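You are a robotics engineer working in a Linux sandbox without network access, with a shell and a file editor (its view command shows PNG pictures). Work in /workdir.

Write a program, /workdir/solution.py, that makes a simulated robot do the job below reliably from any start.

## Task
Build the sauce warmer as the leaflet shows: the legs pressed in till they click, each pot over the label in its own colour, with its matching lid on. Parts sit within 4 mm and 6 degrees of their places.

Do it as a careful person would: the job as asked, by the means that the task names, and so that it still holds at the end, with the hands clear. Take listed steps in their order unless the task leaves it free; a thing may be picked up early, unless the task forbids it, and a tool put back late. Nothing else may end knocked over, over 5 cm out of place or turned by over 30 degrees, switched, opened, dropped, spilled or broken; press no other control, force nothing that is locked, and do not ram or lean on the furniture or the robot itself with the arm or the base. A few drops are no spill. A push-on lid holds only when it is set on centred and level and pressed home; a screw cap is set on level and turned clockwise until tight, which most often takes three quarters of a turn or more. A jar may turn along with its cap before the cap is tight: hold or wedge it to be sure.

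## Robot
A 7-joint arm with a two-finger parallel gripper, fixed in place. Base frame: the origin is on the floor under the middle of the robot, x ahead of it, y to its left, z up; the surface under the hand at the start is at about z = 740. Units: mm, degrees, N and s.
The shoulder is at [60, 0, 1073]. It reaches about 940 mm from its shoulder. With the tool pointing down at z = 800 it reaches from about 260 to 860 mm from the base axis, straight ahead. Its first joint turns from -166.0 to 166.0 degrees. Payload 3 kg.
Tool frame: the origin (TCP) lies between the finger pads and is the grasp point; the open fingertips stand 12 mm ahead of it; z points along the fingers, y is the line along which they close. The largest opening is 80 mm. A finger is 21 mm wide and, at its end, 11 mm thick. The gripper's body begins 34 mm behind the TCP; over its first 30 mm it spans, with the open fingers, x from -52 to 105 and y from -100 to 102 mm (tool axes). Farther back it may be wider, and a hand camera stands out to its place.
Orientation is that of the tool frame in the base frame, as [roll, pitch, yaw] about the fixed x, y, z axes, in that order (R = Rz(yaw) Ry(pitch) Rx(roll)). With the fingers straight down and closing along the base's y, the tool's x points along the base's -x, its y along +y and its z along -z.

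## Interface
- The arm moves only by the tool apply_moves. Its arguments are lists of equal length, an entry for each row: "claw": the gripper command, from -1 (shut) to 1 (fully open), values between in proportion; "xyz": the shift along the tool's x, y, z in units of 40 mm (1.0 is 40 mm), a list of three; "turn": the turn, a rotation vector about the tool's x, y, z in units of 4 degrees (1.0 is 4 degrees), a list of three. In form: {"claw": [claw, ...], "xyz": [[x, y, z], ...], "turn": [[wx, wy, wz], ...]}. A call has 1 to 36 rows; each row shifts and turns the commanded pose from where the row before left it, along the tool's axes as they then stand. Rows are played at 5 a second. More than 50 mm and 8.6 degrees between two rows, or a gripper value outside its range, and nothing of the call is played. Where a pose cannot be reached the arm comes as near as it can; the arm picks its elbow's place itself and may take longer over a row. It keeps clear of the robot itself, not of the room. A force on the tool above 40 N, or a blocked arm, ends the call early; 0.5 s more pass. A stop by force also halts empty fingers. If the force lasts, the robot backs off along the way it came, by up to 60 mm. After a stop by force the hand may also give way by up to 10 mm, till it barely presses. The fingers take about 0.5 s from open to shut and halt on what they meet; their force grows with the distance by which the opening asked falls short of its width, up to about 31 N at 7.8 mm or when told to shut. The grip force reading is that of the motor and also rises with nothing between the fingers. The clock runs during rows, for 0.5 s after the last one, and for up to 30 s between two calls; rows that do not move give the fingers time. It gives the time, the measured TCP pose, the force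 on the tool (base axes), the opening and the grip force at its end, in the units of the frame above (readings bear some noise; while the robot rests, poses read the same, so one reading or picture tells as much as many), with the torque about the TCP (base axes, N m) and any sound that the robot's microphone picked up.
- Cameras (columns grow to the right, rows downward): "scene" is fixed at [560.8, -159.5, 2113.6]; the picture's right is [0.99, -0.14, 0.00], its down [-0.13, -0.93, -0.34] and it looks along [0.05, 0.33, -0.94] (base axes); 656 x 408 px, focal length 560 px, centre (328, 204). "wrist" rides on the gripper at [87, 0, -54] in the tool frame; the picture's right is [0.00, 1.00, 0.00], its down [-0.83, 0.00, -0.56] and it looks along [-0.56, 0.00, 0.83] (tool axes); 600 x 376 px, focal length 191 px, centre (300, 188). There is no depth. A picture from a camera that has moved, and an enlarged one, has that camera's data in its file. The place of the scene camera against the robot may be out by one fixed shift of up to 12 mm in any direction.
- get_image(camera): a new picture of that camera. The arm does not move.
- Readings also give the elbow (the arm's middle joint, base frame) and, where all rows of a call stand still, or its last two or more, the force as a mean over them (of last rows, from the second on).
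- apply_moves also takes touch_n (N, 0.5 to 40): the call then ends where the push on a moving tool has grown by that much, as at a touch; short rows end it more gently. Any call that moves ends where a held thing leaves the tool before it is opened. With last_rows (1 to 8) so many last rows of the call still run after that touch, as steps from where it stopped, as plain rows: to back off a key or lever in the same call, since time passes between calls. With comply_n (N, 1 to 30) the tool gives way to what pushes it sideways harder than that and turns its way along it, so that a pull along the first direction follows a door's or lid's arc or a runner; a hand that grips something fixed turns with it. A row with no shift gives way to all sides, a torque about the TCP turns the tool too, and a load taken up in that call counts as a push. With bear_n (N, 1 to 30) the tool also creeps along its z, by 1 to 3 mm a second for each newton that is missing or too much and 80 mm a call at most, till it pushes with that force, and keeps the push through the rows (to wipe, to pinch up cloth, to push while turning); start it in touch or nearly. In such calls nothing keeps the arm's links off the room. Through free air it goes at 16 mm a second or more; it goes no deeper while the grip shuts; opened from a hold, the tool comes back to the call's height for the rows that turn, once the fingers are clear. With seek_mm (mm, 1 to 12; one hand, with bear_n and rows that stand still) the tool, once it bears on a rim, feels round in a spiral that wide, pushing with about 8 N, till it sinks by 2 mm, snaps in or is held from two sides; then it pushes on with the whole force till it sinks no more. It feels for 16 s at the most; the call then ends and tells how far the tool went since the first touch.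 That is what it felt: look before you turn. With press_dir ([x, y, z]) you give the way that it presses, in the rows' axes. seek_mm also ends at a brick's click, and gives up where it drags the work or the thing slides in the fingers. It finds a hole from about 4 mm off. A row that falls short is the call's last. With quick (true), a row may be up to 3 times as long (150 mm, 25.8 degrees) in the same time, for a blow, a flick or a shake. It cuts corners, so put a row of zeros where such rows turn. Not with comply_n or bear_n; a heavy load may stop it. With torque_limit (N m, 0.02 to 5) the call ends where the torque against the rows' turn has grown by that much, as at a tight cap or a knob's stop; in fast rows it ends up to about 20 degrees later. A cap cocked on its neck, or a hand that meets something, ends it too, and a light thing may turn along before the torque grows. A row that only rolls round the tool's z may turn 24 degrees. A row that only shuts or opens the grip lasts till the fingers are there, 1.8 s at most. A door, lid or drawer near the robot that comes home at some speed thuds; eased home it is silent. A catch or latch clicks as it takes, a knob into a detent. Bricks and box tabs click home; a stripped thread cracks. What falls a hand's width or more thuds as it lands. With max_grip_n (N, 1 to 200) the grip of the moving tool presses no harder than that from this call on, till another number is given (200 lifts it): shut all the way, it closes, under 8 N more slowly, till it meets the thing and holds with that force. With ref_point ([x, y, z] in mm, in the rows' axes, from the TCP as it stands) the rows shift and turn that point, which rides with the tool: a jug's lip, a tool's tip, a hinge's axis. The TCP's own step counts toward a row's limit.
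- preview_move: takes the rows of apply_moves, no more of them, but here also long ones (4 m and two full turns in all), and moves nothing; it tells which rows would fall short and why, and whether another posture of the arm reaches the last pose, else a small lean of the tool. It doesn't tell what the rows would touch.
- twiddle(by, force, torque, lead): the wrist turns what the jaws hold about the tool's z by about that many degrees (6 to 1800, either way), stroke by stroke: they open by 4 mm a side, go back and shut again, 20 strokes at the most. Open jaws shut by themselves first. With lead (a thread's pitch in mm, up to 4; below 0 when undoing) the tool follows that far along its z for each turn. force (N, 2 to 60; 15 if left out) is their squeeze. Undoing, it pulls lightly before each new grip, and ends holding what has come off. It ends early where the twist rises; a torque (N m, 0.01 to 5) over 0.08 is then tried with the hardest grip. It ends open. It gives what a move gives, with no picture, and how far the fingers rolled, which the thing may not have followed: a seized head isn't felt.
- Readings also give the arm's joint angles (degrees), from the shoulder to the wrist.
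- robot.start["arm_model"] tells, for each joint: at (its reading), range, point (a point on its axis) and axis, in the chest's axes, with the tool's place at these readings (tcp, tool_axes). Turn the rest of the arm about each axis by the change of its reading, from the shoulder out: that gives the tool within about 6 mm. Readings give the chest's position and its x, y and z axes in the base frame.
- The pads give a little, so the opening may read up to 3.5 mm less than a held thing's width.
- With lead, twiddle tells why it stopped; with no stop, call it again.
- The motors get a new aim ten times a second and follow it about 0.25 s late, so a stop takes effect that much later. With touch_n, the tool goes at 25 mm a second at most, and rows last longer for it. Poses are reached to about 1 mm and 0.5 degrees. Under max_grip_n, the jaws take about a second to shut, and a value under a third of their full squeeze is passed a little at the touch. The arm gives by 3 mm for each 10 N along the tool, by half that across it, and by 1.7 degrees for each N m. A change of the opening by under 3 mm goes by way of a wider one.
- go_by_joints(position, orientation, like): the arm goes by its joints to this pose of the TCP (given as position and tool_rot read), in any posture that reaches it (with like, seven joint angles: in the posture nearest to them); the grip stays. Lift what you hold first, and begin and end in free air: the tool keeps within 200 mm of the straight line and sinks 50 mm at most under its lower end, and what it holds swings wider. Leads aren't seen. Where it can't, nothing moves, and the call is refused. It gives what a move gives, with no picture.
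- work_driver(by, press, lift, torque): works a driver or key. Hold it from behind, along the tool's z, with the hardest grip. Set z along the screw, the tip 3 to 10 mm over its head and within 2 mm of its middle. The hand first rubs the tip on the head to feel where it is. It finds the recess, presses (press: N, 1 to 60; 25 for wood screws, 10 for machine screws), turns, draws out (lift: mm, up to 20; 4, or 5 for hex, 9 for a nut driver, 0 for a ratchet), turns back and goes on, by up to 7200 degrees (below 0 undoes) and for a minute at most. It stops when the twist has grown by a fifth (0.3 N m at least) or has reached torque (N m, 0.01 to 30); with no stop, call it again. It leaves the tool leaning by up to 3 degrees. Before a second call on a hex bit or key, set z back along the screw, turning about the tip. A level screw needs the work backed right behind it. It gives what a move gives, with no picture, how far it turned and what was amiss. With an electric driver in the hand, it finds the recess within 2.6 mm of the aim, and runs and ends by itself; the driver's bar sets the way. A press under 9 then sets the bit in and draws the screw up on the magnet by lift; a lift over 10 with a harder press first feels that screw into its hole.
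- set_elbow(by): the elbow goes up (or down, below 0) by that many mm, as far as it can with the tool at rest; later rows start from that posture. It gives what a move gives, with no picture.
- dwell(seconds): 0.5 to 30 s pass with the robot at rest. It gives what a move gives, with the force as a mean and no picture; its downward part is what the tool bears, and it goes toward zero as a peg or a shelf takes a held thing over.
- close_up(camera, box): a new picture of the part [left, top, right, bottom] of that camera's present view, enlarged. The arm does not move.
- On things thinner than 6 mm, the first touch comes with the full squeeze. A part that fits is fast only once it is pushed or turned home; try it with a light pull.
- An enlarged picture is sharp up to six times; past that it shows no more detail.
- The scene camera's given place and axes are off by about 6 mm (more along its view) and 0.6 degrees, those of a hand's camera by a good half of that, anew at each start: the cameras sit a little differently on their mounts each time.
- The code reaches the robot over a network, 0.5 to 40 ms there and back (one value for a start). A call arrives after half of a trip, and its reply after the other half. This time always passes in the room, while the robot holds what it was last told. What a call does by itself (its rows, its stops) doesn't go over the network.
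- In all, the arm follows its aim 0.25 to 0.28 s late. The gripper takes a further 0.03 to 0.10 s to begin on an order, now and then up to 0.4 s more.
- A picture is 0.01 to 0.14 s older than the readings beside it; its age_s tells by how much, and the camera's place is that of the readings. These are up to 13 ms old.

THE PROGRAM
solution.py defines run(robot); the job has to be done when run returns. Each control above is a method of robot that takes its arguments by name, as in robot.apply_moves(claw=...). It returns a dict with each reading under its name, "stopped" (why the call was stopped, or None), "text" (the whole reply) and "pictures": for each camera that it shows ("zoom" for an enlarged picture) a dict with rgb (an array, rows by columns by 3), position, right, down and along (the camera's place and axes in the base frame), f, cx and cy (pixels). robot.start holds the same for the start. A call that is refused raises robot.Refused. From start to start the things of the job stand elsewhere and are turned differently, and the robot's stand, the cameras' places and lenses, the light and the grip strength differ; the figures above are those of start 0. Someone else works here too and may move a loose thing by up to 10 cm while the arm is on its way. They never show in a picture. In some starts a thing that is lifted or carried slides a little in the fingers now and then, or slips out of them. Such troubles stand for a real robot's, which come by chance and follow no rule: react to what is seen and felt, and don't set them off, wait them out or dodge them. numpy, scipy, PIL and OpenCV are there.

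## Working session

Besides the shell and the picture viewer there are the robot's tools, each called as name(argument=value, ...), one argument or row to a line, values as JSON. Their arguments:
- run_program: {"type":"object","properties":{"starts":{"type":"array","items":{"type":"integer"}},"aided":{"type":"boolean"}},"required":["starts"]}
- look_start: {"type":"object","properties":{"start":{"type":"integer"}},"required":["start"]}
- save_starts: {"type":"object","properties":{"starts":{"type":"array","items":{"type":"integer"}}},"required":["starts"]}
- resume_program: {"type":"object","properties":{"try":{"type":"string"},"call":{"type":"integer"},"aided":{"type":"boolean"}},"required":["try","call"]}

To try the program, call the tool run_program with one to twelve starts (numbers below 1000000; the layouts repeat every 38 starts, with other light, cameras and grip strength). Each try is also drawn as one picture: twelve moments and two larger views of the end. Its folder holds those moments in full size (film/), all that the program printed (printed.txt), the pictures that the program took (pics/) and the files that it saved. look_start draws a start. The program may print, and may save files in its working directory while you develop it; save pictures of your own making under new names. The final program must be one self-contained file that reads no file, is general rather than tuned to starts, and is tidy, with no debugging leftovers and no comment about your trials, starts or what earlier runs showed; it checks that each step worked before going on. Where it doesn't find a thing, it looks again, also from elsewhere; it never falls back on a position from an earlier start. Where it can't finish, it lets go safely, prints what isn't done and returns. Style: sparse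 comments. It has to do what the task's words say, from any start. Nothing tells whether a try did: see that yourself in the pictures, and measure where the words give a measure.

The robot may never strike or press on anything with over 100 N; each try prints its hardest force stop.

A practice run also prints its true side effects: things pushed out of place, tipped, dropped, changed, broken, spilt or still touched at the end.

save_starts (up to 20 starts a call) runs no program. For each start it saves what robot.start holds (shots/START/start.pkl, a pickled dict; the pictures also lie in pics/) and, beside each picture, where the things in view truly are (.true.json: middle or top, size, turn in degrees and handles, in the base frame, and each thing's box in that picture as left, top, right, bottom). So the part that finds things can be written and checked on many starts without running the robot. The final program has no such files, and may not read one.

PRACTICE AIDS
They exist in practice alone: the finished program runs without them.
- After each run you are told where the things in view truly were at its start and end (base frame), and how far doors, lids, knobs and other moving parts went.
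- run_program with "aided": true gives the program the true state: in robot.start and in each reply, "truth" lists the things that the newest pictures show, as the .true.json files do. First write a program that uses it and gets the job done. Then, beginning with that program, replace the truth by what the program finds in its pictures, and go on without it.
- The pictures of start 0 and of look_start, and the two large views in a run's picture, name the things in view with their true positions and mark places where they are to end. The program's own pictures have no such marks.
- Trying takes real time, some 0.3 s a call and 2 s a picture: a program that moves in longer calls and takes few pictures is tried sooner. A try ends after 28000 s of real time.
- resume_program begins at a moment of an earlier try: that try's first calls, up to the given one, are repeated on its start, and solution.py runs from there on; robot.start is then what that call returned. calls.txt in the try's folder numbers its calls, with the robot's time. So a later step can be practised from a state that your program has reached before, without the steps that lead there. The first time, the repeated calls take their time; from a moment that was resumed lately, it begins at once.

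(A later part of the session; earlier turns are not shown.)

```bash
cd /workdir && cat src/a_geometry.py src/e_arm.py; cat ll.sh t_drop.py
```

```text
"""Builds the sauce warmer: tealights, legs, plate, pots, lids. Units: mm, degrees, N."""
from collections import Counter
from contextlib import suppress
from copy import copy
from dataclasses import dataclass
from itertools import permutations, product

import cv2
import numpy as np
from scipy.ndimage import gaussian_filter, gaussian_filter1d, map_coordinates
from scipy.optimize import minimize
from scipy.spatial.transform import Rotation

TABLE = 740.0
TRAY_FLOOR, TRAY_RIM = TABLE + 4, TABLE + 14
BASE_TOP = TABLE + 22
SHOULDER = np.array([60.0, 0.0, 1073.0])
COLOURS = ("red", "black", "pink")

# Places on the base, from the middle of its top; the labels lie towards -y.
PITCH, ROW, LABEL_ROW = 82.2, 8.4, -49.8
CORNERS = [(x, y) for x in (-124.2, 124.2) for y in (-34.1, 34.1)]
LEG_SEAT, WELL_SEAT, PLATE_SEAT, POT_SEAT, LID_SEAT = -14.0, -6.0, 78.0, 45.0, 88.0


# ---------------------------------------------------------------- geometry

def pose(x=0.0, y=0.0, z=0.0, yaw=0.0):
    T = np.eye(4)
    c, s = np.cos(np.radians(yaw)), np.sin(np.radians(yaw))
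    T[:2, :2] = [[c, -s], [s, c]]
    T[:3, 3] = x, y, z
    return T


def twist(v):
    """Pose from a shift and a rotation vector."""
    T = np.eye(4)
    T[:3, :3] = Rotation.from_rotvec(v[3:], degrees=True).as_matrix()
    T[:3, 3] = v[:3]
    return T


def pitched(angle):
    return twist([0, 0, 0, 0, angle, 0])


def hand_pose(p, yaw, tilt=0.0):
    """Fingers down, leaning by tilt towards the camera's side, which faces yaw + 180."""
    return pose(*p, yaw) @ pitched(180.0 + tilt)


def inverse(T):
    return np.linalg.inv(T)


def apply(T, points):
    return np.asarray(points, float) @ T[:3, :3].T + T[:3, 3]


def shifted(T, x=0.0, y=0.0, z=0.0):
    return pose(x, y, z) @ T


def yaw_of(T):
    return np.degrees(np.arctan2(T[1, 0], T[0, 0]))


def lean_of(T):
    return np.degrees(np.arccos(np.clip(T[2, 2], -1, 1)))


def heading(T):
    """The way that a thing leans or lies, from its foot to its top."""
    return np.degrees(np.arctan2(T[1, 2], T[0, 2]))


def azimuth(p):
    return np.degrees(np.arctan2(p[1] - SHOULDER[1], p[0] - SHOULDER[0]))


def wrap(angle, low=-180.0):
    return (angle - low) % 360.0 + low


def apart(A, B):
    return np.hypot(*(A[:2, 3] - B[:2, 3]))


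def unit(v):
    return v / np.maximum(np.linalg.norm(v, axis=-1, keepdims=True), 1e-9)


def grid(*axes):
    return np.stack(np.meshgrid(*axes, indexing="ij"), -1).reshape(-1, len(axes)).astype(float)


# ---------------------------------------------------------------- the arm

class Setback(Exception):
    """A step that didn't work and may be tried again after a new look."""


class Arm:
    def __init__(self, robot):
        self.robot, self.eye, self.clicks, self.cornered = robot, Eye(), 0, False
        self.read(robot.start)
        self.aim, self.claw = self.tool.copy(), 1.0
        picture = robot.start["pictures"]["wrist"]
        self.size = np.array(np.shape(picture["rgb"])[1::-1])
        self.lens = View(picture, self.eye, self.tool, self.gap)

    def read(self, reply):
        self.tool = pose(*reply["position"])
        self.tool[:3, :3] = Rotation.from_euler("xyz", reply["tool_rot"], degrees=True).as_matrix()
        self.gap, self.swivel = reply["finger_gap"], abs(reply["joint angles"][2])
        self.clicks += "snap" in str(reply.get("heard"))

    def play(self, poses, **options):
        """Runs through the poses; returns why it ended early, or None."""
        for first in range(0, len(poses), 36):
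            chunk = poses[first:first + 36]
            steps = [inverse(A) @ B for A, B in zip([self.aim] + chunk, chunk)]
            try:
                reply = self.robot.apply_moves(
                    claw=[self.claw] * len(steps), xyz=[(s[:3, 3] / 40).tolist() for s in steps],
                    turn=[(Rotation.from_matrix(s[:3, :3]).as_rotvec(degrees=True) / 4).tolist() for s in steps], **options)
            except self.robot.Refused as refusal:
                return f"refused: {refusal}"
            self.read(reply)
            self.aim = chunk[-1]
            missed = np.linalg.norm(self.aim[:3, 3] - self.tool[:3, 3]) > 15 or turn_between(self.aim, self.tool) > 5
            if reply["stopped"] or missed:
                self.aim, self.cornered = self.tool.copy(), not reply["stopped"]
                return reply["stopped"] or "the pose wasn't reached"
        return None

    def move(self, corners, step=40.0, rest=0, **options):
        poses = [T for A, B in zip([self.aim] + corners, corners) if not np.allclose(A, B) for T in path(A, B, step)]
        stop = self.play(poses + [corners[-1]] * rest, **options)
        if stop:
            raise Setback(f"a move ended early ({stop})")

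    def lift_elbow(self):
        """The elbow wanders sideways as the arm works; this brings it back up."""
        if 12 < self.swivel < 85:
            with suppress(self.robot.Refused):
                self.read(self.robot.set_elbow(by=200))

    def unwind(self):
        """Rises and takes the plain posture again, if the arm has worked itself into an awkward one."""
        if self.cornered or self.swivel > 60:
            self.play(path(self.aim, shifted(self.aim, z=max(1050 - self.aim[2, 3], 1)), 20))
            facing = azimuth(self.tool[:3, 3])
            goal = apply(pose(*SHOULDER[:2], 1090, facing), (np.clip(apart(self.tool, pose(*SHOULDER)), 440, 600), 0, 0))
            with suppress(self.robot.Refused):
                self.read(self.robot.go_by_joints(position=goal.tolist(), orientation=[180.0, 0.0, wrap(facing + 180)],
                                                  like=[facing, 0, 0, 120, 0, 60, 0]))
            self.aim, self.cornered = self.tool.copy(), False

    def rise(self, height, step=20.0, rest=0):
        self.move([shifted(self.aim, z=height)], step, rest)

    def open_to(self, gap, force=200):
        self.claw = float(np.clip(gap / 40 - 1, -1, 1))
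        self.play([self.aim] * (3 if force > 30 else 7), max_grip_n=force)

    def settle(self, goal, within=0.6, step=10.0):
        """Goes to a pose and takes out what the arm misses it by."""
        for gain in (0.7, 0.5, 0.4):
            self.move([goal], step, 1)
            self.aim = between(self.aim, self.tool, gain)
            if apart(goal, self.tool) < within and abs(goal[2, 3] - self.tool[2, 3]) < 1.2 and turn_between(goal, self.tool) < 0.7:
                break

    def lower(self, depth, touch, step):
        """Goes straight down; returns whether it touched something on the way."""
        return self.play(path(self.aim, shifted(self.aim, z=-depth), step), touch_n=touch) is not None

    def look(self, points=None, margin=0.0, past_fingers=False):
        """A wrist picture, enlarged on these points if there are any."""
        if points is None:
            picture = self.robot.get_image(camera="wrist")["pictures"]["wrist"]
        else:
            corners = (np.reshape(points, (-1, 1, 3)) + grid(*[(-margin, margin)] * 3)).reshape(-1, 3)
            uv = np.clip(self.lens.project(apply(self.lens.tool @ inverse(self.tool), corners)), 0, self.size)
            half = np.clip((np.ptp(uv, axis=0) / self.size).max(), 1 / 6, 0.98) * self.size / 2
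            middle = np.clip((uv.min(0) + uv.max(0)) / 2, half, self.size - half)
            box = [int(v) for v in np.r_[middle - half, middle + half]]
            picture = self.robot.close_up(camera="wrist", box=box)["pictures"]["zoom"]
        return View(picture, self.eye, self.tool, 80 if past_fingers else self.gap)
#!/bin/bash
# drop-recovery log: ll.sh RUN from n
awk -v a=$2 '{n=substr($1,2)+0; if (n>=a) print}' runs/$1/log.txt | grep -E "DROP|SETBACK|suspect|hunt|hold|\] grip|\] set|STOP|hinge|swung|side|turned|CRASH|Error" | sed -E 's/ +/ /g; s/ was \[[^]]*\]//; s/ tcp.*//' | cut -c1-110 | head -${3:-20}
import re,glob,sys
for d in sorted(glob.glob(f'runs/{sys.argv[1]}*')):
    L=open(d+'/log.txt').read().splitlines(); print(d[5:])
    at=[i for i,l in enumerate(L) if '] DROP' in l]
    for i,j in zip(at,at[1:]+[len(L)]):
        name=re.search(r'DROP (.*?) \d',L[i])[1]; kind=name.split()[-1]; col=name.split()[0] if ' ' in name else ''
        j=min([j]+[k for k in range(i,j) if f'] set {name} ' in L[k] or 'GIVEUP' in L[k]]); seg=L[i-2:j+1]
        T=[re.search(r'(\[[\d., -]+\]) yaw \S+ tilt (\d+)',l) for l in seg if 'TRUTH' in l and col in l and kind in l and ('lid' in l)==(kind=='lid')]
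        S=[l.split('SETBACK ')[1][:22] for l in seg if 'SETBACK' in l][1:]
        print('  ',re.sub(r' +',' ',L[i].split('] ',1)[1])[5:],L[i].split()[0],'->',' '.join(f"{t[1].replace('.0','')}/{t[2]}" for t in T[:3]),S,'GIVEUP' if 'GIVEUP' in seg[-1] else '')
```

```bash
cd /workdir && cat devlog.py && python3 build.py devlog.py x_slip2.py && python3 t_drop.py 054 | cut -c1-220
```

```text
# ---- development logging only
np.set_printoptions(suppress=True, precision=2, linewidth=200)
import pickle as _pk, time as _time
_LOG = open('log.txt', 'w'); _STATE = {'n': 0, 't': 0}; _CALLS = []
def log(*a):
    print(f"[{_STATE['n']} {_STATE['t']:.0f}s]", *[f'{x:.2f}' if isinstance(x, float) else x for x in a], file=_LOG, flush=True)
class _Spy:
    def __init__(s, r):
        s.r = r; s.start = r.start; s.Refused = r.Refused; s.known = []; s.note(r.start)
    def note(s, rep):
        p = rep.get('position')
        if p is not None: s.p = np.array(p); s.gap = rep['finger_gap']; _STATE['t'] = rep['t']
        T = rep.get('truth') or []
        for t in T:
            same = [k for k in s.known if k['name'] == t['name']]
            d = lambda k: np.linalg.norm(np.subtract(k['centre'], t['centre']))
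            if same and min(map(d, same)) < 2.5 and min(same, key=d).get('tilt') == t.get('tilt'): continue
            far = np.linalg.norm(np.array(t['centre']) - s.p) > 70
            if same and far and (len(same) >= {'tealight': 3, 'warmer leg': 4}.get(t['name'], 1)): log('   TRUTH', t['name'], t['centre'], 'yaw', t.get('yaw'), 'tilt', t.get('tilt'), 'was', min(same, key=d)['centre'], 'tcp', s.p)
            if far: s.known.append(t)
    def __getattr__(s, name):
        def call(**kw):
            rep = getattr(s.r, name)(**kw); _STATE['n'] += 1
            s.note(rep)
            if rep.get('stopped') and 'changed by as much' not in rep['stopped']: log('   STOP', rep['stopped'])
            if rep.get('heard'): log('   HEARD', rep['heard'])
            _CALLS.append((_STATE['n'], name, kw, {k: v for k, v in rep.items() if k not in ('pictures', 'text')}))
            return rep
        return call
_run = run
def run(robot):
    try:
        _run(_Spy(robot))
    finally:
        _pk.dump(_CALLS, open('calls.pkl', 'wb')); log('end')
_FITS = []; _fit = fit; _look = Arm.look; _NPIC = [0]
def _look2(self, *a, **k):
    v = _look(self, *a, **k); v.index = _NPIC[0]; v.gap = 80 if len(a) > 2 and a[2] else self.gap; _NPIC[0] += 1; return v
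Arm.look = _look2
def fit(views, outline, start, *a, **k):
    import sys
    r = _fit(views, outline, start, *a, **k); fr = sys._getframe(1); part = fr.f_locals.get('part')
    if not views: return r
    _FITS.append(dict(who=fr.f_code.co_name, name=getattr(part, 'name', ''), kind=getattr(part, 'kind', ''), seat=getattr(part, 'seat', None), views=[(v.index, v.tool, v.gap) for v in views], outline=outline, start=start, args=a, kw=k, out=r,
                      mount=views[0].eye.mount.copy(), gain=views[0].eye.gain.copy(), n=_STATE['n']))
    return r
_run2 = run
def run(robot):
    try:
        _run2(robot)
    finally:
        _pk.dump(_FITS, open('fits.pkl', 'wb'))
_run3 = run
def run(robot):
    try:
        _run3(robot)
    except Exception:
        import traceback; log('CRASH', traceback.format_exc()); print('CRASH')
054_start160
   red pot 14 of 18 [ 621.98 -141.85 865.6 ] tilt 0.01 brink 0 base 166.22 [225 -> [556, -306, 769]/0 [629, -107, 870]/0 [] 
   red pot 11 of 13 [637.11 -86.34 877. ] tilt 0.01 brink 0 base 109.13 [280 -> [629, -107, 870]/0 [] 
   pink pot 4 of 14 [533.96 -7.06 774.95] tilt 0.00 brink 0 base 146.90 [435 -> [517, -32, 765]/0 [525, 4, 765]/0 [] 
   pink pot 1 of 11 [535.75 25.85 774.5 ] tilt 0.04 brink 0 base 145.04 [462 -> [525, 4, 765]/0 [] 
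054_start222
   red pot 16 of 18 [483.23 469.98 877. ] tilt 30.00 brink 0 base 99.21 [196 -> [530, 435, 775]/108 [543, 331, 765]/0 [] 
   red pot 0 of 10 [543.97 330.83 785.7 ] tilt 0.10 brink 0 base 183.45 [261 ->  [] 
   black pot 10 of 15 [476.48 348.77 868.5 ] tilt 0.03 brink 0 base 119.65 [311 -> [479, 345, 765]/0 [459, 367, 765]/0 [] 
   black pot 4 of 9 [451.44 372.48 866.05] tilt 0.00 brink 0 base 86.32 [337 -> [459, 367, 765]/0 [] 
   pink pot 18 of 23 [392.3 340.95 864.95] tilt 0.01 brink 4.09 base 92.73 [389 -> [463, 372, 766]/82 [464, 371, 766]/83 ['there is no room to gr', 'there is no room to gr', 'there is no room to gr', 'there is no room to
054_start230
   red pot 15 of 23 [614.31 364.41 864.79] tilt 43.99 brink 0 base 94.08 [203 -> [630, 358, 765]/0 [] 
   black pot 1 of 7 [686.67 390.9 809.76] tilt 8.00 brink 0 base 169.31 [232 -> [684, 387, 765]/0 [] 
   black pot 2 of 8 [667.27 403.92 810.37] tilt 7.96 brink 0 base 155.05 [258 -> [594, 468, 765]/0 ["the red pot isn't wher"] 
   red pot 8 of 11 [498.99 413.2 889.9 ] tilt 22.07 brink 0 base 64.69 [416 -> [519, 403, 870]/0 [] 
   pink pot 6 of 11 [523.96 244.42 889.52] tilt 0.06 brink 0 base 107.88 [486 -> [475, 211, 767]/82 [431, 232, 765]/0 [469, 247, 765]/0 [] 
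   pink pot 3 of 9 [473.19 249.71 865.54] tilt 0.04 brink 12.06 base 112.23 [538 -> [469, 247, 765]/0 [] 
054_start236
   black pot 1 of 10 [ 781.62 -359.83 784.91] tilt 22.07 brink 0 base 387.43 [84 -> [805, -360, 765]/0 [] 
   black pot 0 of 9 [ 803.11 -358.97 785.18] tilt 22.00 brink 0 base 393.24 [110 -> [606, -365, 769]/0 [] 
   red pot 2 of 18 [ 533.01 -434.66 810.8 ] tilt 0.15 brink 57.77 base 472.03 [275 -> [526, -457, 765]/0 [] 
   red pot 17 of 18 [646.01 -61.79 877. ] tilt 0.00 brink 0 base 83.14 [302 -> [639, -87, 870]/0 [] 
   pink pot 9 of 16 [580.44 40.47 877.45] tilt 0.03 brink 0 base 102.31 [370 -> [574, 34, 765]/0 [567, 92, 765]/0 [] 
   pink pot 2 of 13 [570.78 116.89 775. ] tilt 15.56 brink 0 base 150.41 [402 -> [567, 92, 765]/0 [] 
054_start239
   red pot 8 of 14 [539.03 408.02 844.92] tilt 0.00 brink 0 base 168.13 [205 -> [548, 400, 765]/0 [] 
   red pot 7 of 9 [443.8 470.26 877. ] tilt 0.01 brink 0 base 72.72 [234 -> [443, 461, 870]/0 [] 
   black pot 5 of 23 [690. 173.29 809.7 ] tilt 0.10 brink 0 base 416.87 [290 -> [710, 153, 769]/0 [639, 213, 769]/0 [] 
   black pot 5 of 20 [621.56 228.73 813.57] tilt 0.15 brink 0 base 328.97 [317 -> [639, 213, 769]/0 [] 
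   pink pot 16 of 18 [315.09 389.11 894.9 ] tilt 0.00 brink 23.04 base 83.76 [373 -> [340, 382, 870]/0 [] 
   pink pot 0 of 2 [314.79 390.11 880.24] tilt 0.00 brink 22.57 base 84.33 [409 -> [338, 384, 870]/0 [] 
054_start240
   red pot 7 of 17 [537.5 105.5 867.78] tilt 0.04 brink 0 base 171.46 [198 -> [631, 189, 774]/103 [637, 196, 773]/103 [673, 44, 771]/82 ["the red pot isn't wher"] 
   red pot 16 of 21 [479.11 316.73 868.1 ] tilt 0.01 brink 0 base 68.41 [310 -> [541, 416, 767]/83 [541, 415, 766]/84 [] 
   black pot 5 of 6 [631.25 245.26 776. ] tilt 22.00 brink 0 base 179.39 [345 -> [615, 263, 765]/0 [558, 310, 765]/0 ["the red pot isn't wher", "the red pot isn't wher", 'there is no room to gr', 'there is no room to gr'
   black pot 5 of 11 [546.08 310.99 865.21] tilt 15.00 brink 0 base 111.63 [558 -> [558, 310, 765]/0 [] 
   pink pot 9 of 19 [598.31 49.22 798.15] tilt 0.07 brink 0 base 252.64 [637 -> [605, 38, 769]/0 [595, 56, 769]/0 [] 
   pink pot 1 of 10 [588.79 68.77 801.25] tilt 0.12 brink 0 base 230.48 [687 -> [595, 56, 769]/0 ['there is no room to gr', 'there is no room to gr', 'there is no room to gr', 'there is no room to gr'] 
```

run_program(
  starts=[222,240,230,245,251,257],
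  aided=true,
)

```text
start 222: the program ran to its end; ended at 1231 s after 727 calls; force stops 1, the hardest at 40 N; side effects: wm pot2 was dropped, not set down; wm pot0 was dropped, not set down; picture: runs/055_start222/film.png
truly, at the start (base frame, mm): slate base middle [391.0, 434.0, 751.0], turned -137.0 degrees; warmer plate middle [213.0, 650.0, 758.0], turned 46.0 degrees; tealight middle [614.0, 112.0, 752.0], turned -132.0 degrees; red sauce pot middle [863.0, 289.0, 765.0], turned 3.0 degrees; red pot lid middle [610.0, 412.0, 755.0], turned -161.0 degrees; tealight middle [734.0, 290.0, 752.0], turned 54.0 degrees; black sauce pot middle [652.0, 173.0, 769.0], turned -147.0 degrees; black pot lid middle [449.0, 282.0, 755.0], turned -28.0 degrees; tealight middle [456.0, 183.0, 748.0], turned 103.0 degrees; pink sauce pot middle [673.0, -35.0, 765.0], turned 4.0 degrees; pink pot lid middle [750.0, 28.0, 755.0], turned -147.0 degrees; warmer leg middle [229.0, 509.0, 800.0], turned 136.0 degrees; warmer leg middle [271.0, 552.0, 800.0], turned 136.0 degrees; warmer leg middle [313.0, 595.0, 800.0], turned 136.0 degrees; warmer leg middle [355.0, 637.0, 800.0], turned 136.0 degrees; green leg tray middle [238.0, 626.0, 753.0], turned -44.0 degrees
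truly, at the end (base frame, mm): slate base middle [391.0, 434.0, 751.0], turned -138.0 degrees; warmer plate middle [396.0, 428.0, 842.0], turned 43.0 degrees; red sauce pot middle [457.0, 482.0, 832.0], turned 175.0 degrees; red pot lid middle [610.0, 412.0, 755.0], turned -161.0 degrees; black sauce pot middle [396.0, 429.0, 832.0], turned 47.0 degrees; black pot lid middle [644.0, 143.0, 759.0], turned -47.0 degrees; tealight middle [336.0, 372.0, 764.0], turned 135.0 degrees; pink sauce pot middle [473.0, 287.0, 767.0], turned -34.0 degrees; pink pot lid middle [750.0, 28.0, 755.0], turned -147.0 degrees; warmer leg middle [465.0, 536.0, 800.0], turned 118.0 degrees; warmer leg middle [511.0, 486.0, 800.0], turned 138.0 degrees; warmer leg middle [282.0, 369.0, 800.0], turned 127.0 degrees; warmer leg middle [328.0, 319.0, 800.0], turned 142.0 degrees; green leg tray middle [238.0, 626.0, 753.0], turned -44.0 degrees; warmer leaflet middle [634.0, 649.0, 873.0], turned -50.0 degrees
Setback: dropped on purpose
Setback: dropped on purpose
Setback: dropped on purpose
Setback: the black pot isn't where it was
Setback: a move ended early (stopped in row 4: the held thing left the tool; the commanded pose is now the measured one)
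Setback: dropped on purpose
Setback: dropped on purpose
Setback: the pink pot wasn't gripped properly
Setback: the pink pot wasn't gripped properly
Setback: the pink pot isn't where it was
Setback: the pink pot isn't where it was
Not done: pink pot 3

start 240: the program ran to its end; ended at 4542 s after 2027 calls; force stops 0; side effects: none; picture: runs/055_start240/film.png
truly, at the start (base frame, mm): slate base middle [453.0, 255.0, 751.0], turned -45.0 degrees; warmer plate middle [188.0, 524.0, 758.0], turned 47.0 degrees; tealight middle [789.0, 96.0, 752.0], turned 93.0 degrees; red sauce pot middle [629.0, -36.0, 769.0], turned 95.0 degrees; red pot lid middle [727.0, 144.0, 759.0], turned 93.0 degrees; tealight middle [687.0, 58.0, 752.0], turned -148.0 degrees; black sauce pot middle [573.0, 308.0, 765.0], turned 112.0 degrees; black pot lid middle [813.0, -96.0, 755.0], turned 93.0 degrees; tealight middle [643.0, 232.0, 748.0], turned -107.0 degrees; pink sauce pot middle [710.0, -156.0, 765.0], turned -46.0 degrees; pink pot lid middle [446.0, 55.0, 755.0], turned -71.0 degrees; warmer leg middle [207.0, 383.0, 800.0], turned 137.0 degrees; warmer leg middle [248.0, 427.0, 800.0], turned 137.0 degrees; warmer leg middle [289.0, 470.0, 800.0], turned 137.0 degrees; warmer leg middle [330.0, 514.0, 800.0], turned 137.0 degrees; green pot tray middle [679.0, 35.0, 747.0], turned -45.0 degrees
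truly, at the end (base frame, mm): slate base middle [452.0, 255.0, 751.0], turned -45.0 degrees; warmer plate middle [458.0, 261.0, 842.0], turned -45.0 degrees; tealight middle [458.0, 261.0, 764.0], turned 118.0 degrees; red sauce pot middle [434.0, 266.0, 870.0], turned 134.0 degrees; red pot lid middle [728.0, 143.0, 759.0], turned 94.0 degrees; tealight middle [399.0, 319.0, 764.0], turned -107.0 degrees; black sauce pot middle [486.0, 372.0, 765.0], turned 152.0 degrees; black pot lid middle [813.0, -96.0, 755.0], turned 93.0 degrees; tealight middle [517.0, 203.0, 764.0], turned -106.0 degrees; pink sauce pot middle [615.0, 172.0, 773.0], turned -132.0 degrees; pink pot lid middle [446.0, 55.0, 755.0], turned -71.0 degrees; warmer leg middle [346.0, 324.0, 800.0], turned 115.0 degrees; warmer leg middle [394.0, 372.0, 800.0], turned 120.0 degrees; warmer leg middle [522.0, 149.0, 800.0], turned 90.0 degrees; warmer leg middle [570.0, 198.0, 800.0], turned 95.0 degrees; warmer leaflet middle [642.0, 483.0, 873.0], turned -48.0 degrees
Setback: dropped on purpose
Setback: no red pot was found
Setback: no red pot was found
Setback: no red pot was found
Setback: no red pot was found
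Setback: dropped on purpose
Setback: no black pot was found
Setback: no black pot was found
Setback: no black pot was found
Setback: no black pot was found
Setback: dropped on purpose
Setback: dropped on purpose
Setback: no pink pot was found
Setback: no pink pot was found
Setback: the pink pot isn't where it was
Setback: no pink pot was found
Not done: red pot 1, black pot 2, pink pot 3

start 230: the program ran to its end; ended at 3690 s after 1634 calls; force stops 0; side effects: none; picture: runs/055_start230/film.png
truly, at the start (base frame, mm): slate base middle [522.0, 351.0, 751.0], turned -52.0 degrees; warmer plate middle [258.0, 586.0, 758.0], turned 39.0 degrees; tealight middle [837.0, 180.0, 752.0], turned -143.0 degrees; red sauce pot middle [929.0, 67.0, 765.0], turned 47.0 degrees; red pot lid middle [533.0, 140.0, 755.0], turned 2.0 degrees; tealight middle [389.0, 216.0, 748.0], turned 136.0 degrees; black sauce pot middle [686.0, 390.0, 765.0], turned -167.0 degrees; black pot lid middle [709.0, 4.0, 759.0], turned 44.0 degrees; tealight middle [845.0, -34.0, 748.0], turned -101.0 degrees; pink sauce pot middle [452.0, 180.0, 765.0], turned -139.0 degrees; pink pot lid middle [754.0, 192.0, 759.0], turned 42.0 degrees; warmer leg middle [257.0, 443.0, 800.0], turned 129.0 degrees; warmer leg middle [304.0, 481.0, 800.0], turned 129.0 degrees; warmer leg middle [351.0, 519.0, 800.0], turned 129.0 degrees; warmer leg middle [397.0, 556.0, 800.0], turned 129.0 degrees; green leg tray middle [280.0, 558.0, 753.0], turned -51.0 degrees
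truly, at the end (base frame, mm): slate base middle [521.0, 351.0, 751.0], turned -52.0 degrees; warmer plate middle [528.0, 356.0, 842.0], turned -52.0 degrees; red sauce pot middle [593.0, 403.0, 767.0], turned 7.0 degrees; red pot lid middle [533.0, 140.0, 755.0], turned 2.0 degrees; black sauce pot middle [527.0, 351.0, 857.0], turned 175.0 degrees; black pot lid middle [709.0, 4.0, 759.0], turned 44.0 degrees; pink sauce pot middle [579.0, 290.0, 832.0], turned 61.0 degrees; pink pot lid middle [754.0, 192.0, 759.0], turned 42.0 degrees; warmer leg middle [425.0, 434.0, 800.0], turned 113.0 degrees; warmer leg middle [479.0, 475.0, 800.0], turned 113.0 degrees; warmer leg middle [576.0, 237.0, 800.0], turned 91.0 degrees; warmer leg middle [630.0, 279.0, 800.0], turned 96.0 degrees; warmer leaflet middle [780.0, 539.0, 873.0], turned -45.0 degrees; green leg tray middle [280.0, 558.0, 753.0], turned -51.0 degrees
Setback: the tealight isn't where it was
Setback: dropped on purpose
Setback: dropped on purpose
Setback: no red pot was found
Setback: no red pot was found
Setback: no red pot was found
Setback: no red pot was found
Setback: dropped on purpose
Setback: dropped on purpose
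Setback: no black pot was found
Setback: no black pot was found
Setback: no black pot was found
Setback: no black pot was found
Setback: dropped on purpose
Setback: dropped on purpose
Not done: red pot 1, black pot 2

start 245: the program ran to its end; ended at 1058 s after 708 calls; force stops 0; side effects: none; picture: runs/055_start245/film.png
truly, at the start (base frame, mm): slate base middle [267.0, 496.0, 751.0], turned 54.0 degrees; warmer plate middle [-29.0, 726.0, 758.0], turned 54.0 degrees; tealight middle [356.0, 235.0, 752.0], turned -53.0 degrees; red sauce pot middle [643.0, 335.0, 765.0], turned -21.0 degrees; red pot lid middle [465.0, 24.0, 755.0], turned -142.0 degrees; tealight middle [424.0, 376.0, 752.0], turned 150.0 degrees; black sauce pot middle [699.0, 229.0, 765.0], turned -11.0 degrees; black pot lid middle [71.0, 404.0, 755.0], turned -29.0 degrees; tealight middle [449.0, 166.0, 752.0], turned 127.0 degrees; pink sauce pot middle [544.0, 98.0, 765.0], turned -176.0 degrees; pink pot lid middle [417.0, 279.0, 759.0], turned 40.0 degrees; warmer leg middle [8.0, 588.0, 800.0], turned 144.0 degrees; warmer leg middle [43.0, 637.0, 800.0], turned 144.0 degrees; warmer leg middle [78.0, 686.0, 800.0], turned 144.0 degrees; warmer leg middle [113.0, 734.0, 800.0], turned 144.0 degrees; green leg tray middle [0.0, 705.0, 753.0], turned -36.0 degrees
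truly, at the end (base frame, mm): slate base middle [268.0, 496.0, 751.0], turned 55.0 degrees; warmer plate middle [261.0, 501.0, 842.0], turned 55.0 degrees; tealight middle [261.0, 500.0, 764.0], turned -9.0 degrees; red sauce pot middle [213.0, 436.0, 832.0], turned -131.0 degrees; red pot lid middle [465.0, 24.0, 755.0], turned -142.0 degrees; tealight middle [309.0, 568.0, 764.0], turned 170.0 degrees; black sauce pot middle [260.0, 500.0, 832.0], turned 40.0 degrees; black pot lid middle [71.0, 404.0, 755.0], turned -29.0 degrees; tealight middle [214.0, 433.0, 764.0], turned -170.0 degrees; pink sauce pot middle [308.0, 568.0, 832.0], turned -129.0 degrees; pink pot lid middle [417.0, 279.0, 759.0], turned 40.0 degrees; warmer leg middle [216.0, 380.0, 800.0], turned 114.0 degrees; warmer leg middle [305.0, 621.0, 800.0], turned 130.0 degrees; warmer leg middle [360.0, 582.0, 800.0], turned 119.0 degrees; warmer leg middle [161.0, 419.0, 800.0], turned 140.0 degrees; warmer leaflet middle [468.0, 684.0, 873.0], turned -46.0 degrees
Setback: the tealight isn't where it was
Setback: dropped on purpose
Setback: the red pot isn't where it was
Setback: the red pot wasn't gripped properly
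Setback: dropped on purpose
Setback: dropped on purpose
Setback: dropped on purpose
Setback: dropped on purpose
Setback: dropped on purpose
Setback: a move ended early (stopped in row 4: the held thing left the tool; the commanded pose is now the measured one)
Done.

start 251: the program ran to its end; ended at 2918 s after 1463 calls; force stops 1, the hardest at 51 N; side effects: none; picture: runs/055_start251/film.png
truly, at the start (base frame, mm): slate base middle [446.0, 474.0, 751.0], turned -41.0 degrees; warmer plate middle [209.0, 718.0, 758.0], turned 45.0 degrees; tealight middle [601.0, 63.0, 748.0], turned -42.0 degrees; red sauce pot middle [586.0, 535.0, 765.0], turned 39.0 degrees; red pot lid middle [742.0, 325.0, 759.0], turned 135.0 degrees; tealight middle [282.0, 394.0, 748.0], turned 76.0 degrees; black sauce pot middle [822.0, 391.0, 765.0], turned 150.0 degrees; black pot lid middle [402.0, 328.0, 755.0], turned 32.0 degrees; tealight middle [656.0, 355.0, 752.0], turned -164.0 degrees; pink sauce pot middle [561.0, 182.0, 769.0], turned -151.0 degrees; pink pot lid middle [808.0, 290.0, 759.0], turned 49.0 degrees; warmer leg middle [223.0, 576.0, 800.0], turned 135.0 degrees; warmer leg middle [265.0, 619.0, 800.0], turned 135.0 degrees; warmer leg middle [308.0, 661.0, 800.0], turned 135.0 degrees; warmer leg middle [350.0, 704.0, 800.0], turned 135.0 degrees
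truly, at the end (base frame, mm): slate base middle [446.0, 474.0, 751.0], turned -41.0 degrees; warmer plate middle [451.0, 481.0, 842.0], turned -41.0 degrees; red sauce pot middle [389.0, 534.0, 832.0], turned 32.0 degrees; red pot lid middle [742.0, 325.0, 759.0], turned 135.0 degrees; tealight middle [389.0, 534.0, 764.0], turned 65.0 degrees; black sauce pot middle [510.0, 431.0, 856.0], turned -91.0 degrees; black pot lid middle [402.0, 328.0, 755.0], turned 32.0 degrees; tealight middle [451.0, 480.0, 764.0], turned -140.0 degrees; pink sauce pot middle [644.0, 212.0, 769.0], turned -113.0 degrees; pink pot lid middle [808.0, 290.0, 759.0], turned 49.0 degrees; warmer leg middle [335.0, 535.0, 800.0], turned 129.0 degrees; warmer leg middle [379.0, 587.0, 800.0], turned 124.0 degrees; warmer leg middle [523.0, 374.0, 800.0], turned 104.0 degrees; warmer leg middle [567.0, 425.0, 800.0], turned 109.0 degrees; warmer leaflet middle [673.0, 704.0, 873.0], turned -44.0 degrees; green leg tray middle [233.0, 693.0, 753.0], turned -45.0 degrees
Setback: the tealight isn't where it was
Setback: dropped on purpose
Setback: dropped on purpose
Setback: dropped on purpose
Setback: the black pot isn't where it was
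Setback: dropped on purpose
Setback: no black pot was found
Setback: no black pot was found
Setback: no black pot was found
Setback: no black pot was found
Setback: dropped on purpose
Setback: dropped on purpose
Setback: a move ended early (the pose wasn't reached)
Setback: a move ended early (stopped in row 3: the force on the tool passed its limit at 51 N (the readings are from after the stop); the commanded pose is now the measured one)
Setback: a move ended early (the pose wasn't reached)
Setback: a move ended early (the pose wasn't reached)
Not done: black pot 2, pink pot 3

start 257: the program ran to its end; ended at 1840 s after 963 calls; force stops 0; side effects: none; picture: runs/055_start257/film.png
truly, at the start (base frame, mm): slate base middle [359.0, 536.0, 751.0], turned 45.0 degrees; warmer plate middle [127.0, 728.0, 758.0], turned 48.0 degrees; tealight middle [736.0, 425.0, 748.0], turned 109.0 degrees; red sauce pot middle [760.0, 176.0, 765.0], turned 158.0 degrees; red pot lid middle [487.0, 200.0, 759.0], turned -50.0 degrees; tealight middle [670.0, 228.0, 752.0], turned 161.0 degrees; black sauce pot middle [733.0, 298.0, 769.0], turned -118.0 degrees; black pot lid middle [544.0, 522.0, 755.0], turned -85.0 degrees; tealight middle [669.0, 96.0, 748.0], turned -170.0 degrees; pink sauce pot middle [396.0, 384.0, 765.0], turned -48.0 degrees; pink pot lid middle [406.0, 278.0, 755.0], turned 103.0 degrees; warmer leg middle [148.0, 588.0, 800.0], turned 138.0 degrees; warmer leg middle [188.0, 632.0, 800.0], turned 138.0 degrees; warmer leg middle [228.0, 677.0, 800.0], turned 138.0 degrees; warmer leg middle [268.0, 721.0, 800.0], turned 138.0 degrees; green pot tray middle [608.0, 247.0, 747.0], turned -45.0 degrees
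truly, at the end (base frame, mm): slate base middle [359.0, 536.0, 751.0], turned 45.0 degrees; warmer plate middle [352.0, 542.0, 842.0], turned 45.0 degrees; red sauce pot middle [293.0, 484.0, 832.0], turned -149.0 degrees; red pot lid middle [489.0, 198.0, 759.0], turned -50.0 degrees; black sauce pot middle [349.0, 545.0, 858.0], turned 3.0 degrees; black pot lid middle [538.0, 521.0, 755.0], turned -71.0 degrees; tealight middle [353.0, 544.0, 764.0], turned -115.0 degrees; pink sauce pot middle [410.0, 600.0, 832.0], turned -73.0 degrees; pink pot lid middle [406.0, 278.0, 755.0], turned 103.0 degrees; warmer leg middle [288.0, 431.0, 800.0], turned 119.0 degrees; warmer leg middle [240.0, 480.0, 800.0], turned 134.0 degrees; warmer leg middle [465.0, 605.0, 800.0], turned 120.0 degrees; warmer leg middle [417.0, 654.0, 800.0], turned 139.0 degrees; warmer leaflet middle [616.0, 692.0, 873.0], turned -45.0 degrees; green leg tray middle [153.0, 705.0, 753.0], turned -42.0 degrees
Setback: dropped on purpose
Setback: dropped on purpose
Setback: dropped on purpose
Setback: dropped on purpose
Setback: no black pot was found
Setback: no black pot was found
Setback: no black pot was found
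Setback: no black pot was found
Setback: dropped on purpose
Setback: dropped on purpose
Not done: black pot 2
```

```bash
cd /workdir; python3 t_drop.py 055 | cut -c1-200; ./ll.sh 055_start240 190 30
```

```text
055_start222
   red pot 15 of 19 [507.71 458.89 889.47] tilt 29.98 brink 0 base 119.85 [189 -> [541, 443, 767]/82 [543, 446, 766]/83 [531, 339, 765]/0 [] 
   red pot 0 of 10 [530.79 339.2 784.37] tilt 7.95 brink 0 base 168.15 [251 ->  [] 
   black pot 6 of 15 [515.25 309.49 789.31] tilt 0.07 brink 0 base 175.03 [307 -> [609, 215, 769]/0 [657, 245, 769]/0 [687, 263, 769]/0 ["the black pot isn't wh", 'a move ended early (st'] 
   black pot 11 of 16 [477.66 355.02 868.4 ] tilt 0.03 brink 0 base 116.19 [422 -> [486, 352, 765]/0 [] 
   pink pot 16 of 21 [427.81 313.57 845.82] tilt 0.02 brink 0 base 124.50 [478 -> [441, 343, 767]/82 [442, 338, 767]/82 [435, 340, 767]/82 ["the pink pot wasn't gr", "the pink pot wasn't gr", "the pin
055_start230
   red pot 0 of 21 [913.12 96.59 774.88] tilt 44.04 brink 55.03 base 469.30 [227 -> [593, 410, 775]/110 [] 
   red pot 18 of 21 [535.72 404.08 864.84] tilt 44.00 brink 0 base 53.62 [254 -> [593, 410, 775]/110 [590, 407, 766]/83 ['no red pot was found', 'no red pot was found', 'no red pot was found', 'no red
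   black pot 3 of 13 [624.08 463.25 775.77] tilt 8.03 brink 0 base 150.54 [624 -> [630, 443, 765]/0 [522, 357, 858]/46 [] 
   black pot 8 of 9 [527.02 356.83 877. ] tilt 8.00 brink 0 base 7.71 [693 -> [522, 357, 858]/46 ['no black pot was found', 'no black pot was found', 'no black pot was found', 'no black pot was found'
   pink pot 6 of 10 [523.5 243.95 865.11] tilt 0.09 brink 0 base 108.36 [1288 -> [471, 203, 767]/82 [412, 236, 765]/0 [462, 254, 765]/0 [] 
   pink pot 3 of 9 [470.58 256.11 844.42] tilt 0.00 brink 9.09 base 108.02 [1470 -> [462, 254, 765]/0 [] 
055_start240
   red pot 15 of 17 [413.93 295.02 877. ] tilt 0.00 brink 0 base 54.74 [196 -> [434, 266, 870]/0 ['no red pot was found', 'no red pot was found', 'no red pot was found', 'no red pot was found'] 
   black pot 7 of 11 [457.67 343.16 871.13] tilt 22.01 brink 0 base 88.10 [565 -> [486, 372, 765]/180 ['no black pot was found', 'no black pot was found', 'no black pot was found', 'no black pot was f
   pink pot 15 of 20 [554.29 131.32 889.76] tilt 0.01 brink 0 base 160.91 [1051 -> [560, 121, 765]/0 [615, 172, 773]/162 [] 
   pink pot 6 of 10 [533.49 170.17 889.64] tilt 43.98 brink 0 base 117.93 [1159 -> [615, 172, 773]/162 ['no pink pot was found', 'no pink pot was found', "the pink pot isn't whe", 'no pink pot was fou
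055_start245
   red pot 13 of 18 [321.91 409.44 865.72] tilt 0.01 brink 0 base 102.90 [320 -> [354, 428, 767]/82 [417, 472, 766]/83 [417, 467, 767]/82 ["the red pot isn't wher", "the red pot wasn't gri"] 
   red pot 8 of 15 [264.87 340.33 877.4 ] tilt 0.04 brink 0 base 156.59 [454 -> [273, 335, 765]/0 [] 
   black pot 0 of 20 [676.2 244.07 773.98] tilt 0.07 brink 82.64 base 479.59 [506 -> [379, 427, 765]/0 [] 
   black pot 15 of 21 [370.79 432.67 842.15] tilt 0.04 brink 0 base 121.61 [535 -> [379, 427, 765]/0 [] 
   pink pot 16 of 23 [361.54 463.5 864.48] tilt 0.05 brink 0 base 99.67 [588 -> [365, 451, 765]/0 [375, 471, 765]/0 [] 
   pink pot 1 of 9 [382.76 485.24 820.18] tilt 0.13 brink 0 base 118.05 [615 -> [375, 471, 765]/0 [380, 476, 765]/0 ['a move ended early (st'] 
055_start251
   red pot 5 of 14 [499.14 583.02 841.77] tilt 8.03 brink 0 base 122.05 [246 -> [503, 585, 765]/0 [390, 538, 856]/22 [] 
   red pot 16 of 17 [388.87 533.75 877. ] tilt 0.00 brink 0 base 82.86 [274 -> [390, 538, 856]/22 [] 
   black pot 14 of 17 [510.78 494.59 865.61] tilt 30.00 brink 0 base 67.25 [332 -> [547, 519, 767]/82 [688, 236, 769]/0 [519, 429, 858]/49 ["the black pot isn't wh"] 
   black pot 12 of 15 [490.02 439.04 868.84] tilt 0.18 brink 0 base 56.31 [421 -> [519, 429, 858]/49 ['no black pot was found', 'no black pot was found', 'no black pot was found', 'no black pot was fo
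   pink pot 6 of 15 [633.91 322.29 806.48] tilt 0.07 brink 0 base 241.48 [811 -> [634, 307, 769]/0 [583, 363, 765]/0 [] 
   pink pot 6 of 10 [565.48 375. 869.49] tilt 8.00 brink 0 base 154.12 [888 -> [583, 363, 765]/0 [632, 219, 771]/82 [644, 211, 769]/0 ['a move ended early (th', 'a move ended early (st', 'a move ended
055_start257
   red pot 9 of 24 [588.99 290.96 774.3 ] tilt 0.04 brink 0 base 337.52 [206 -> [596, 281, 769]/0 [550, 312, 769]/0 [] 
   red pot 2 of 15 [537.83 320.79 797.8 ] tilt 0.13 brink 0 base 282.53 [233 -> [550, 312, 769]/0 [] 
   black pot 16 of 18 [376.48 527.35 877. ] tilt 0.01 brink 0 base 20.46 [286 -> [493, 401, 767]/83 [484, 386, 767]/82 [609, 251, 769]/0 [] 
   black pot 15 of 16 [352.26 543.77 877. ] tilt 0.00 brink 0 base 8.41 [359 -> [371, 520, 870]/0 ['no black pot was found', 'no black pot was found', 'no black pot was found', 'no black pot was found
   pink pot 9 of 16 [492.28 527.86 865.98] tilt 0.02 brink 0 base 135.39 [667 -> [519, 387, 767]/82 [534, 377, 767]/83 [456, 400, 765]/0 [] 
   pink pot 8 of 10 [416.63 576.38 877. ] tilt 0.02 brink 0 base 69.60 [836 -> [421, 553, 870]/0 [] 
[196 272s] DROP red pot 15 of 17 [413.93 295.02 877. ] tilt 0.00 brink 0 base 54.74
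[196 272s] SETBACK dropped on purpose
[214 294s] suspect red pot 0.44 [430.46 292.7 ] 845.00
[220 306s] hunt red pot 0.45 [433.61 269.99 870.98] 15.43 -90.12
[220 306s] suspect red pot 0.37 [477.42 230.36] 845.00
[226 323s] hunt red pot 0.27 [473.04 216.56 874.26] 107.53 36.07
[226 323s] suspect red pot 0.31 [406.68 238.2 ] 845.00
[232 341s] hunt red pot 0.28 [424.18 316.32 785.03] 28.93 -141.56
[241 370s] suspect red pot 0.37 [477.42 230.36] 845.00
[248 384s] hunt red pot 0.26 [473.37 222.09 870.69] 76.49 -133.18
[248 384s] suspect red pot 0.44 [430.93 292.49] 845.00
[254 401s] hunt red pot 0.37 [430.85 272.92 871.33] 165.54 85.49
[254 401s] suspect red pot 0.31 [406.68 238.2 ] 845.00
[261 420s] hunt red pot 0.29 [410.06 316.43 798.29] 14.00 -87.63
[261 420s] SETBACK no red pot was found
[277 455s] suspect red pot 0.37 [477.33 230.4 ] 845.00
[284 468s] hunt red pot 0.29 [469.14 223.66 877.17] 156.47 -83.90
[284 468s] suspect red pot 0.45 [432.62 292.75] 845.00
[291 485s] hunt red pot 0.44 [434.83 270.54 870.53] 17.04 -100.33
[291 485s] suspect red pot 0.32 [406.55 238.61] 845.00
[299 503s] hunt red pot 0.29 [412.01 316. 795.63] 14.66 -99.96
[309 530s] suspect red pot 0.37 [477.28 230.86] 845.00
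[317 544s] hunt red pot 0.25 [471.56 215.49 873.35] 158.55 -43.93
[317 544s] suspect red pot 0.45 [432.62 292.75] 845.00
[325 561s] hunt red pot 0.39 [428.17 271.11 874.9 ] 168.89 121.66
[325 561s] suspect red pot 0.32 [406.55 238.61] 845.00
[334 580s] hunt red pot 0.28 [407.64 309. 783.15] 33.76 -17.02
[334 580s] SETBACK no red pot was found
[351 613s] suspect red pot 0.35 [478.86 230.9 ] 845.00
[358 625s] hunt red pot 0.28 [470.57 224.08 878.13] 157.11 -82.01
```

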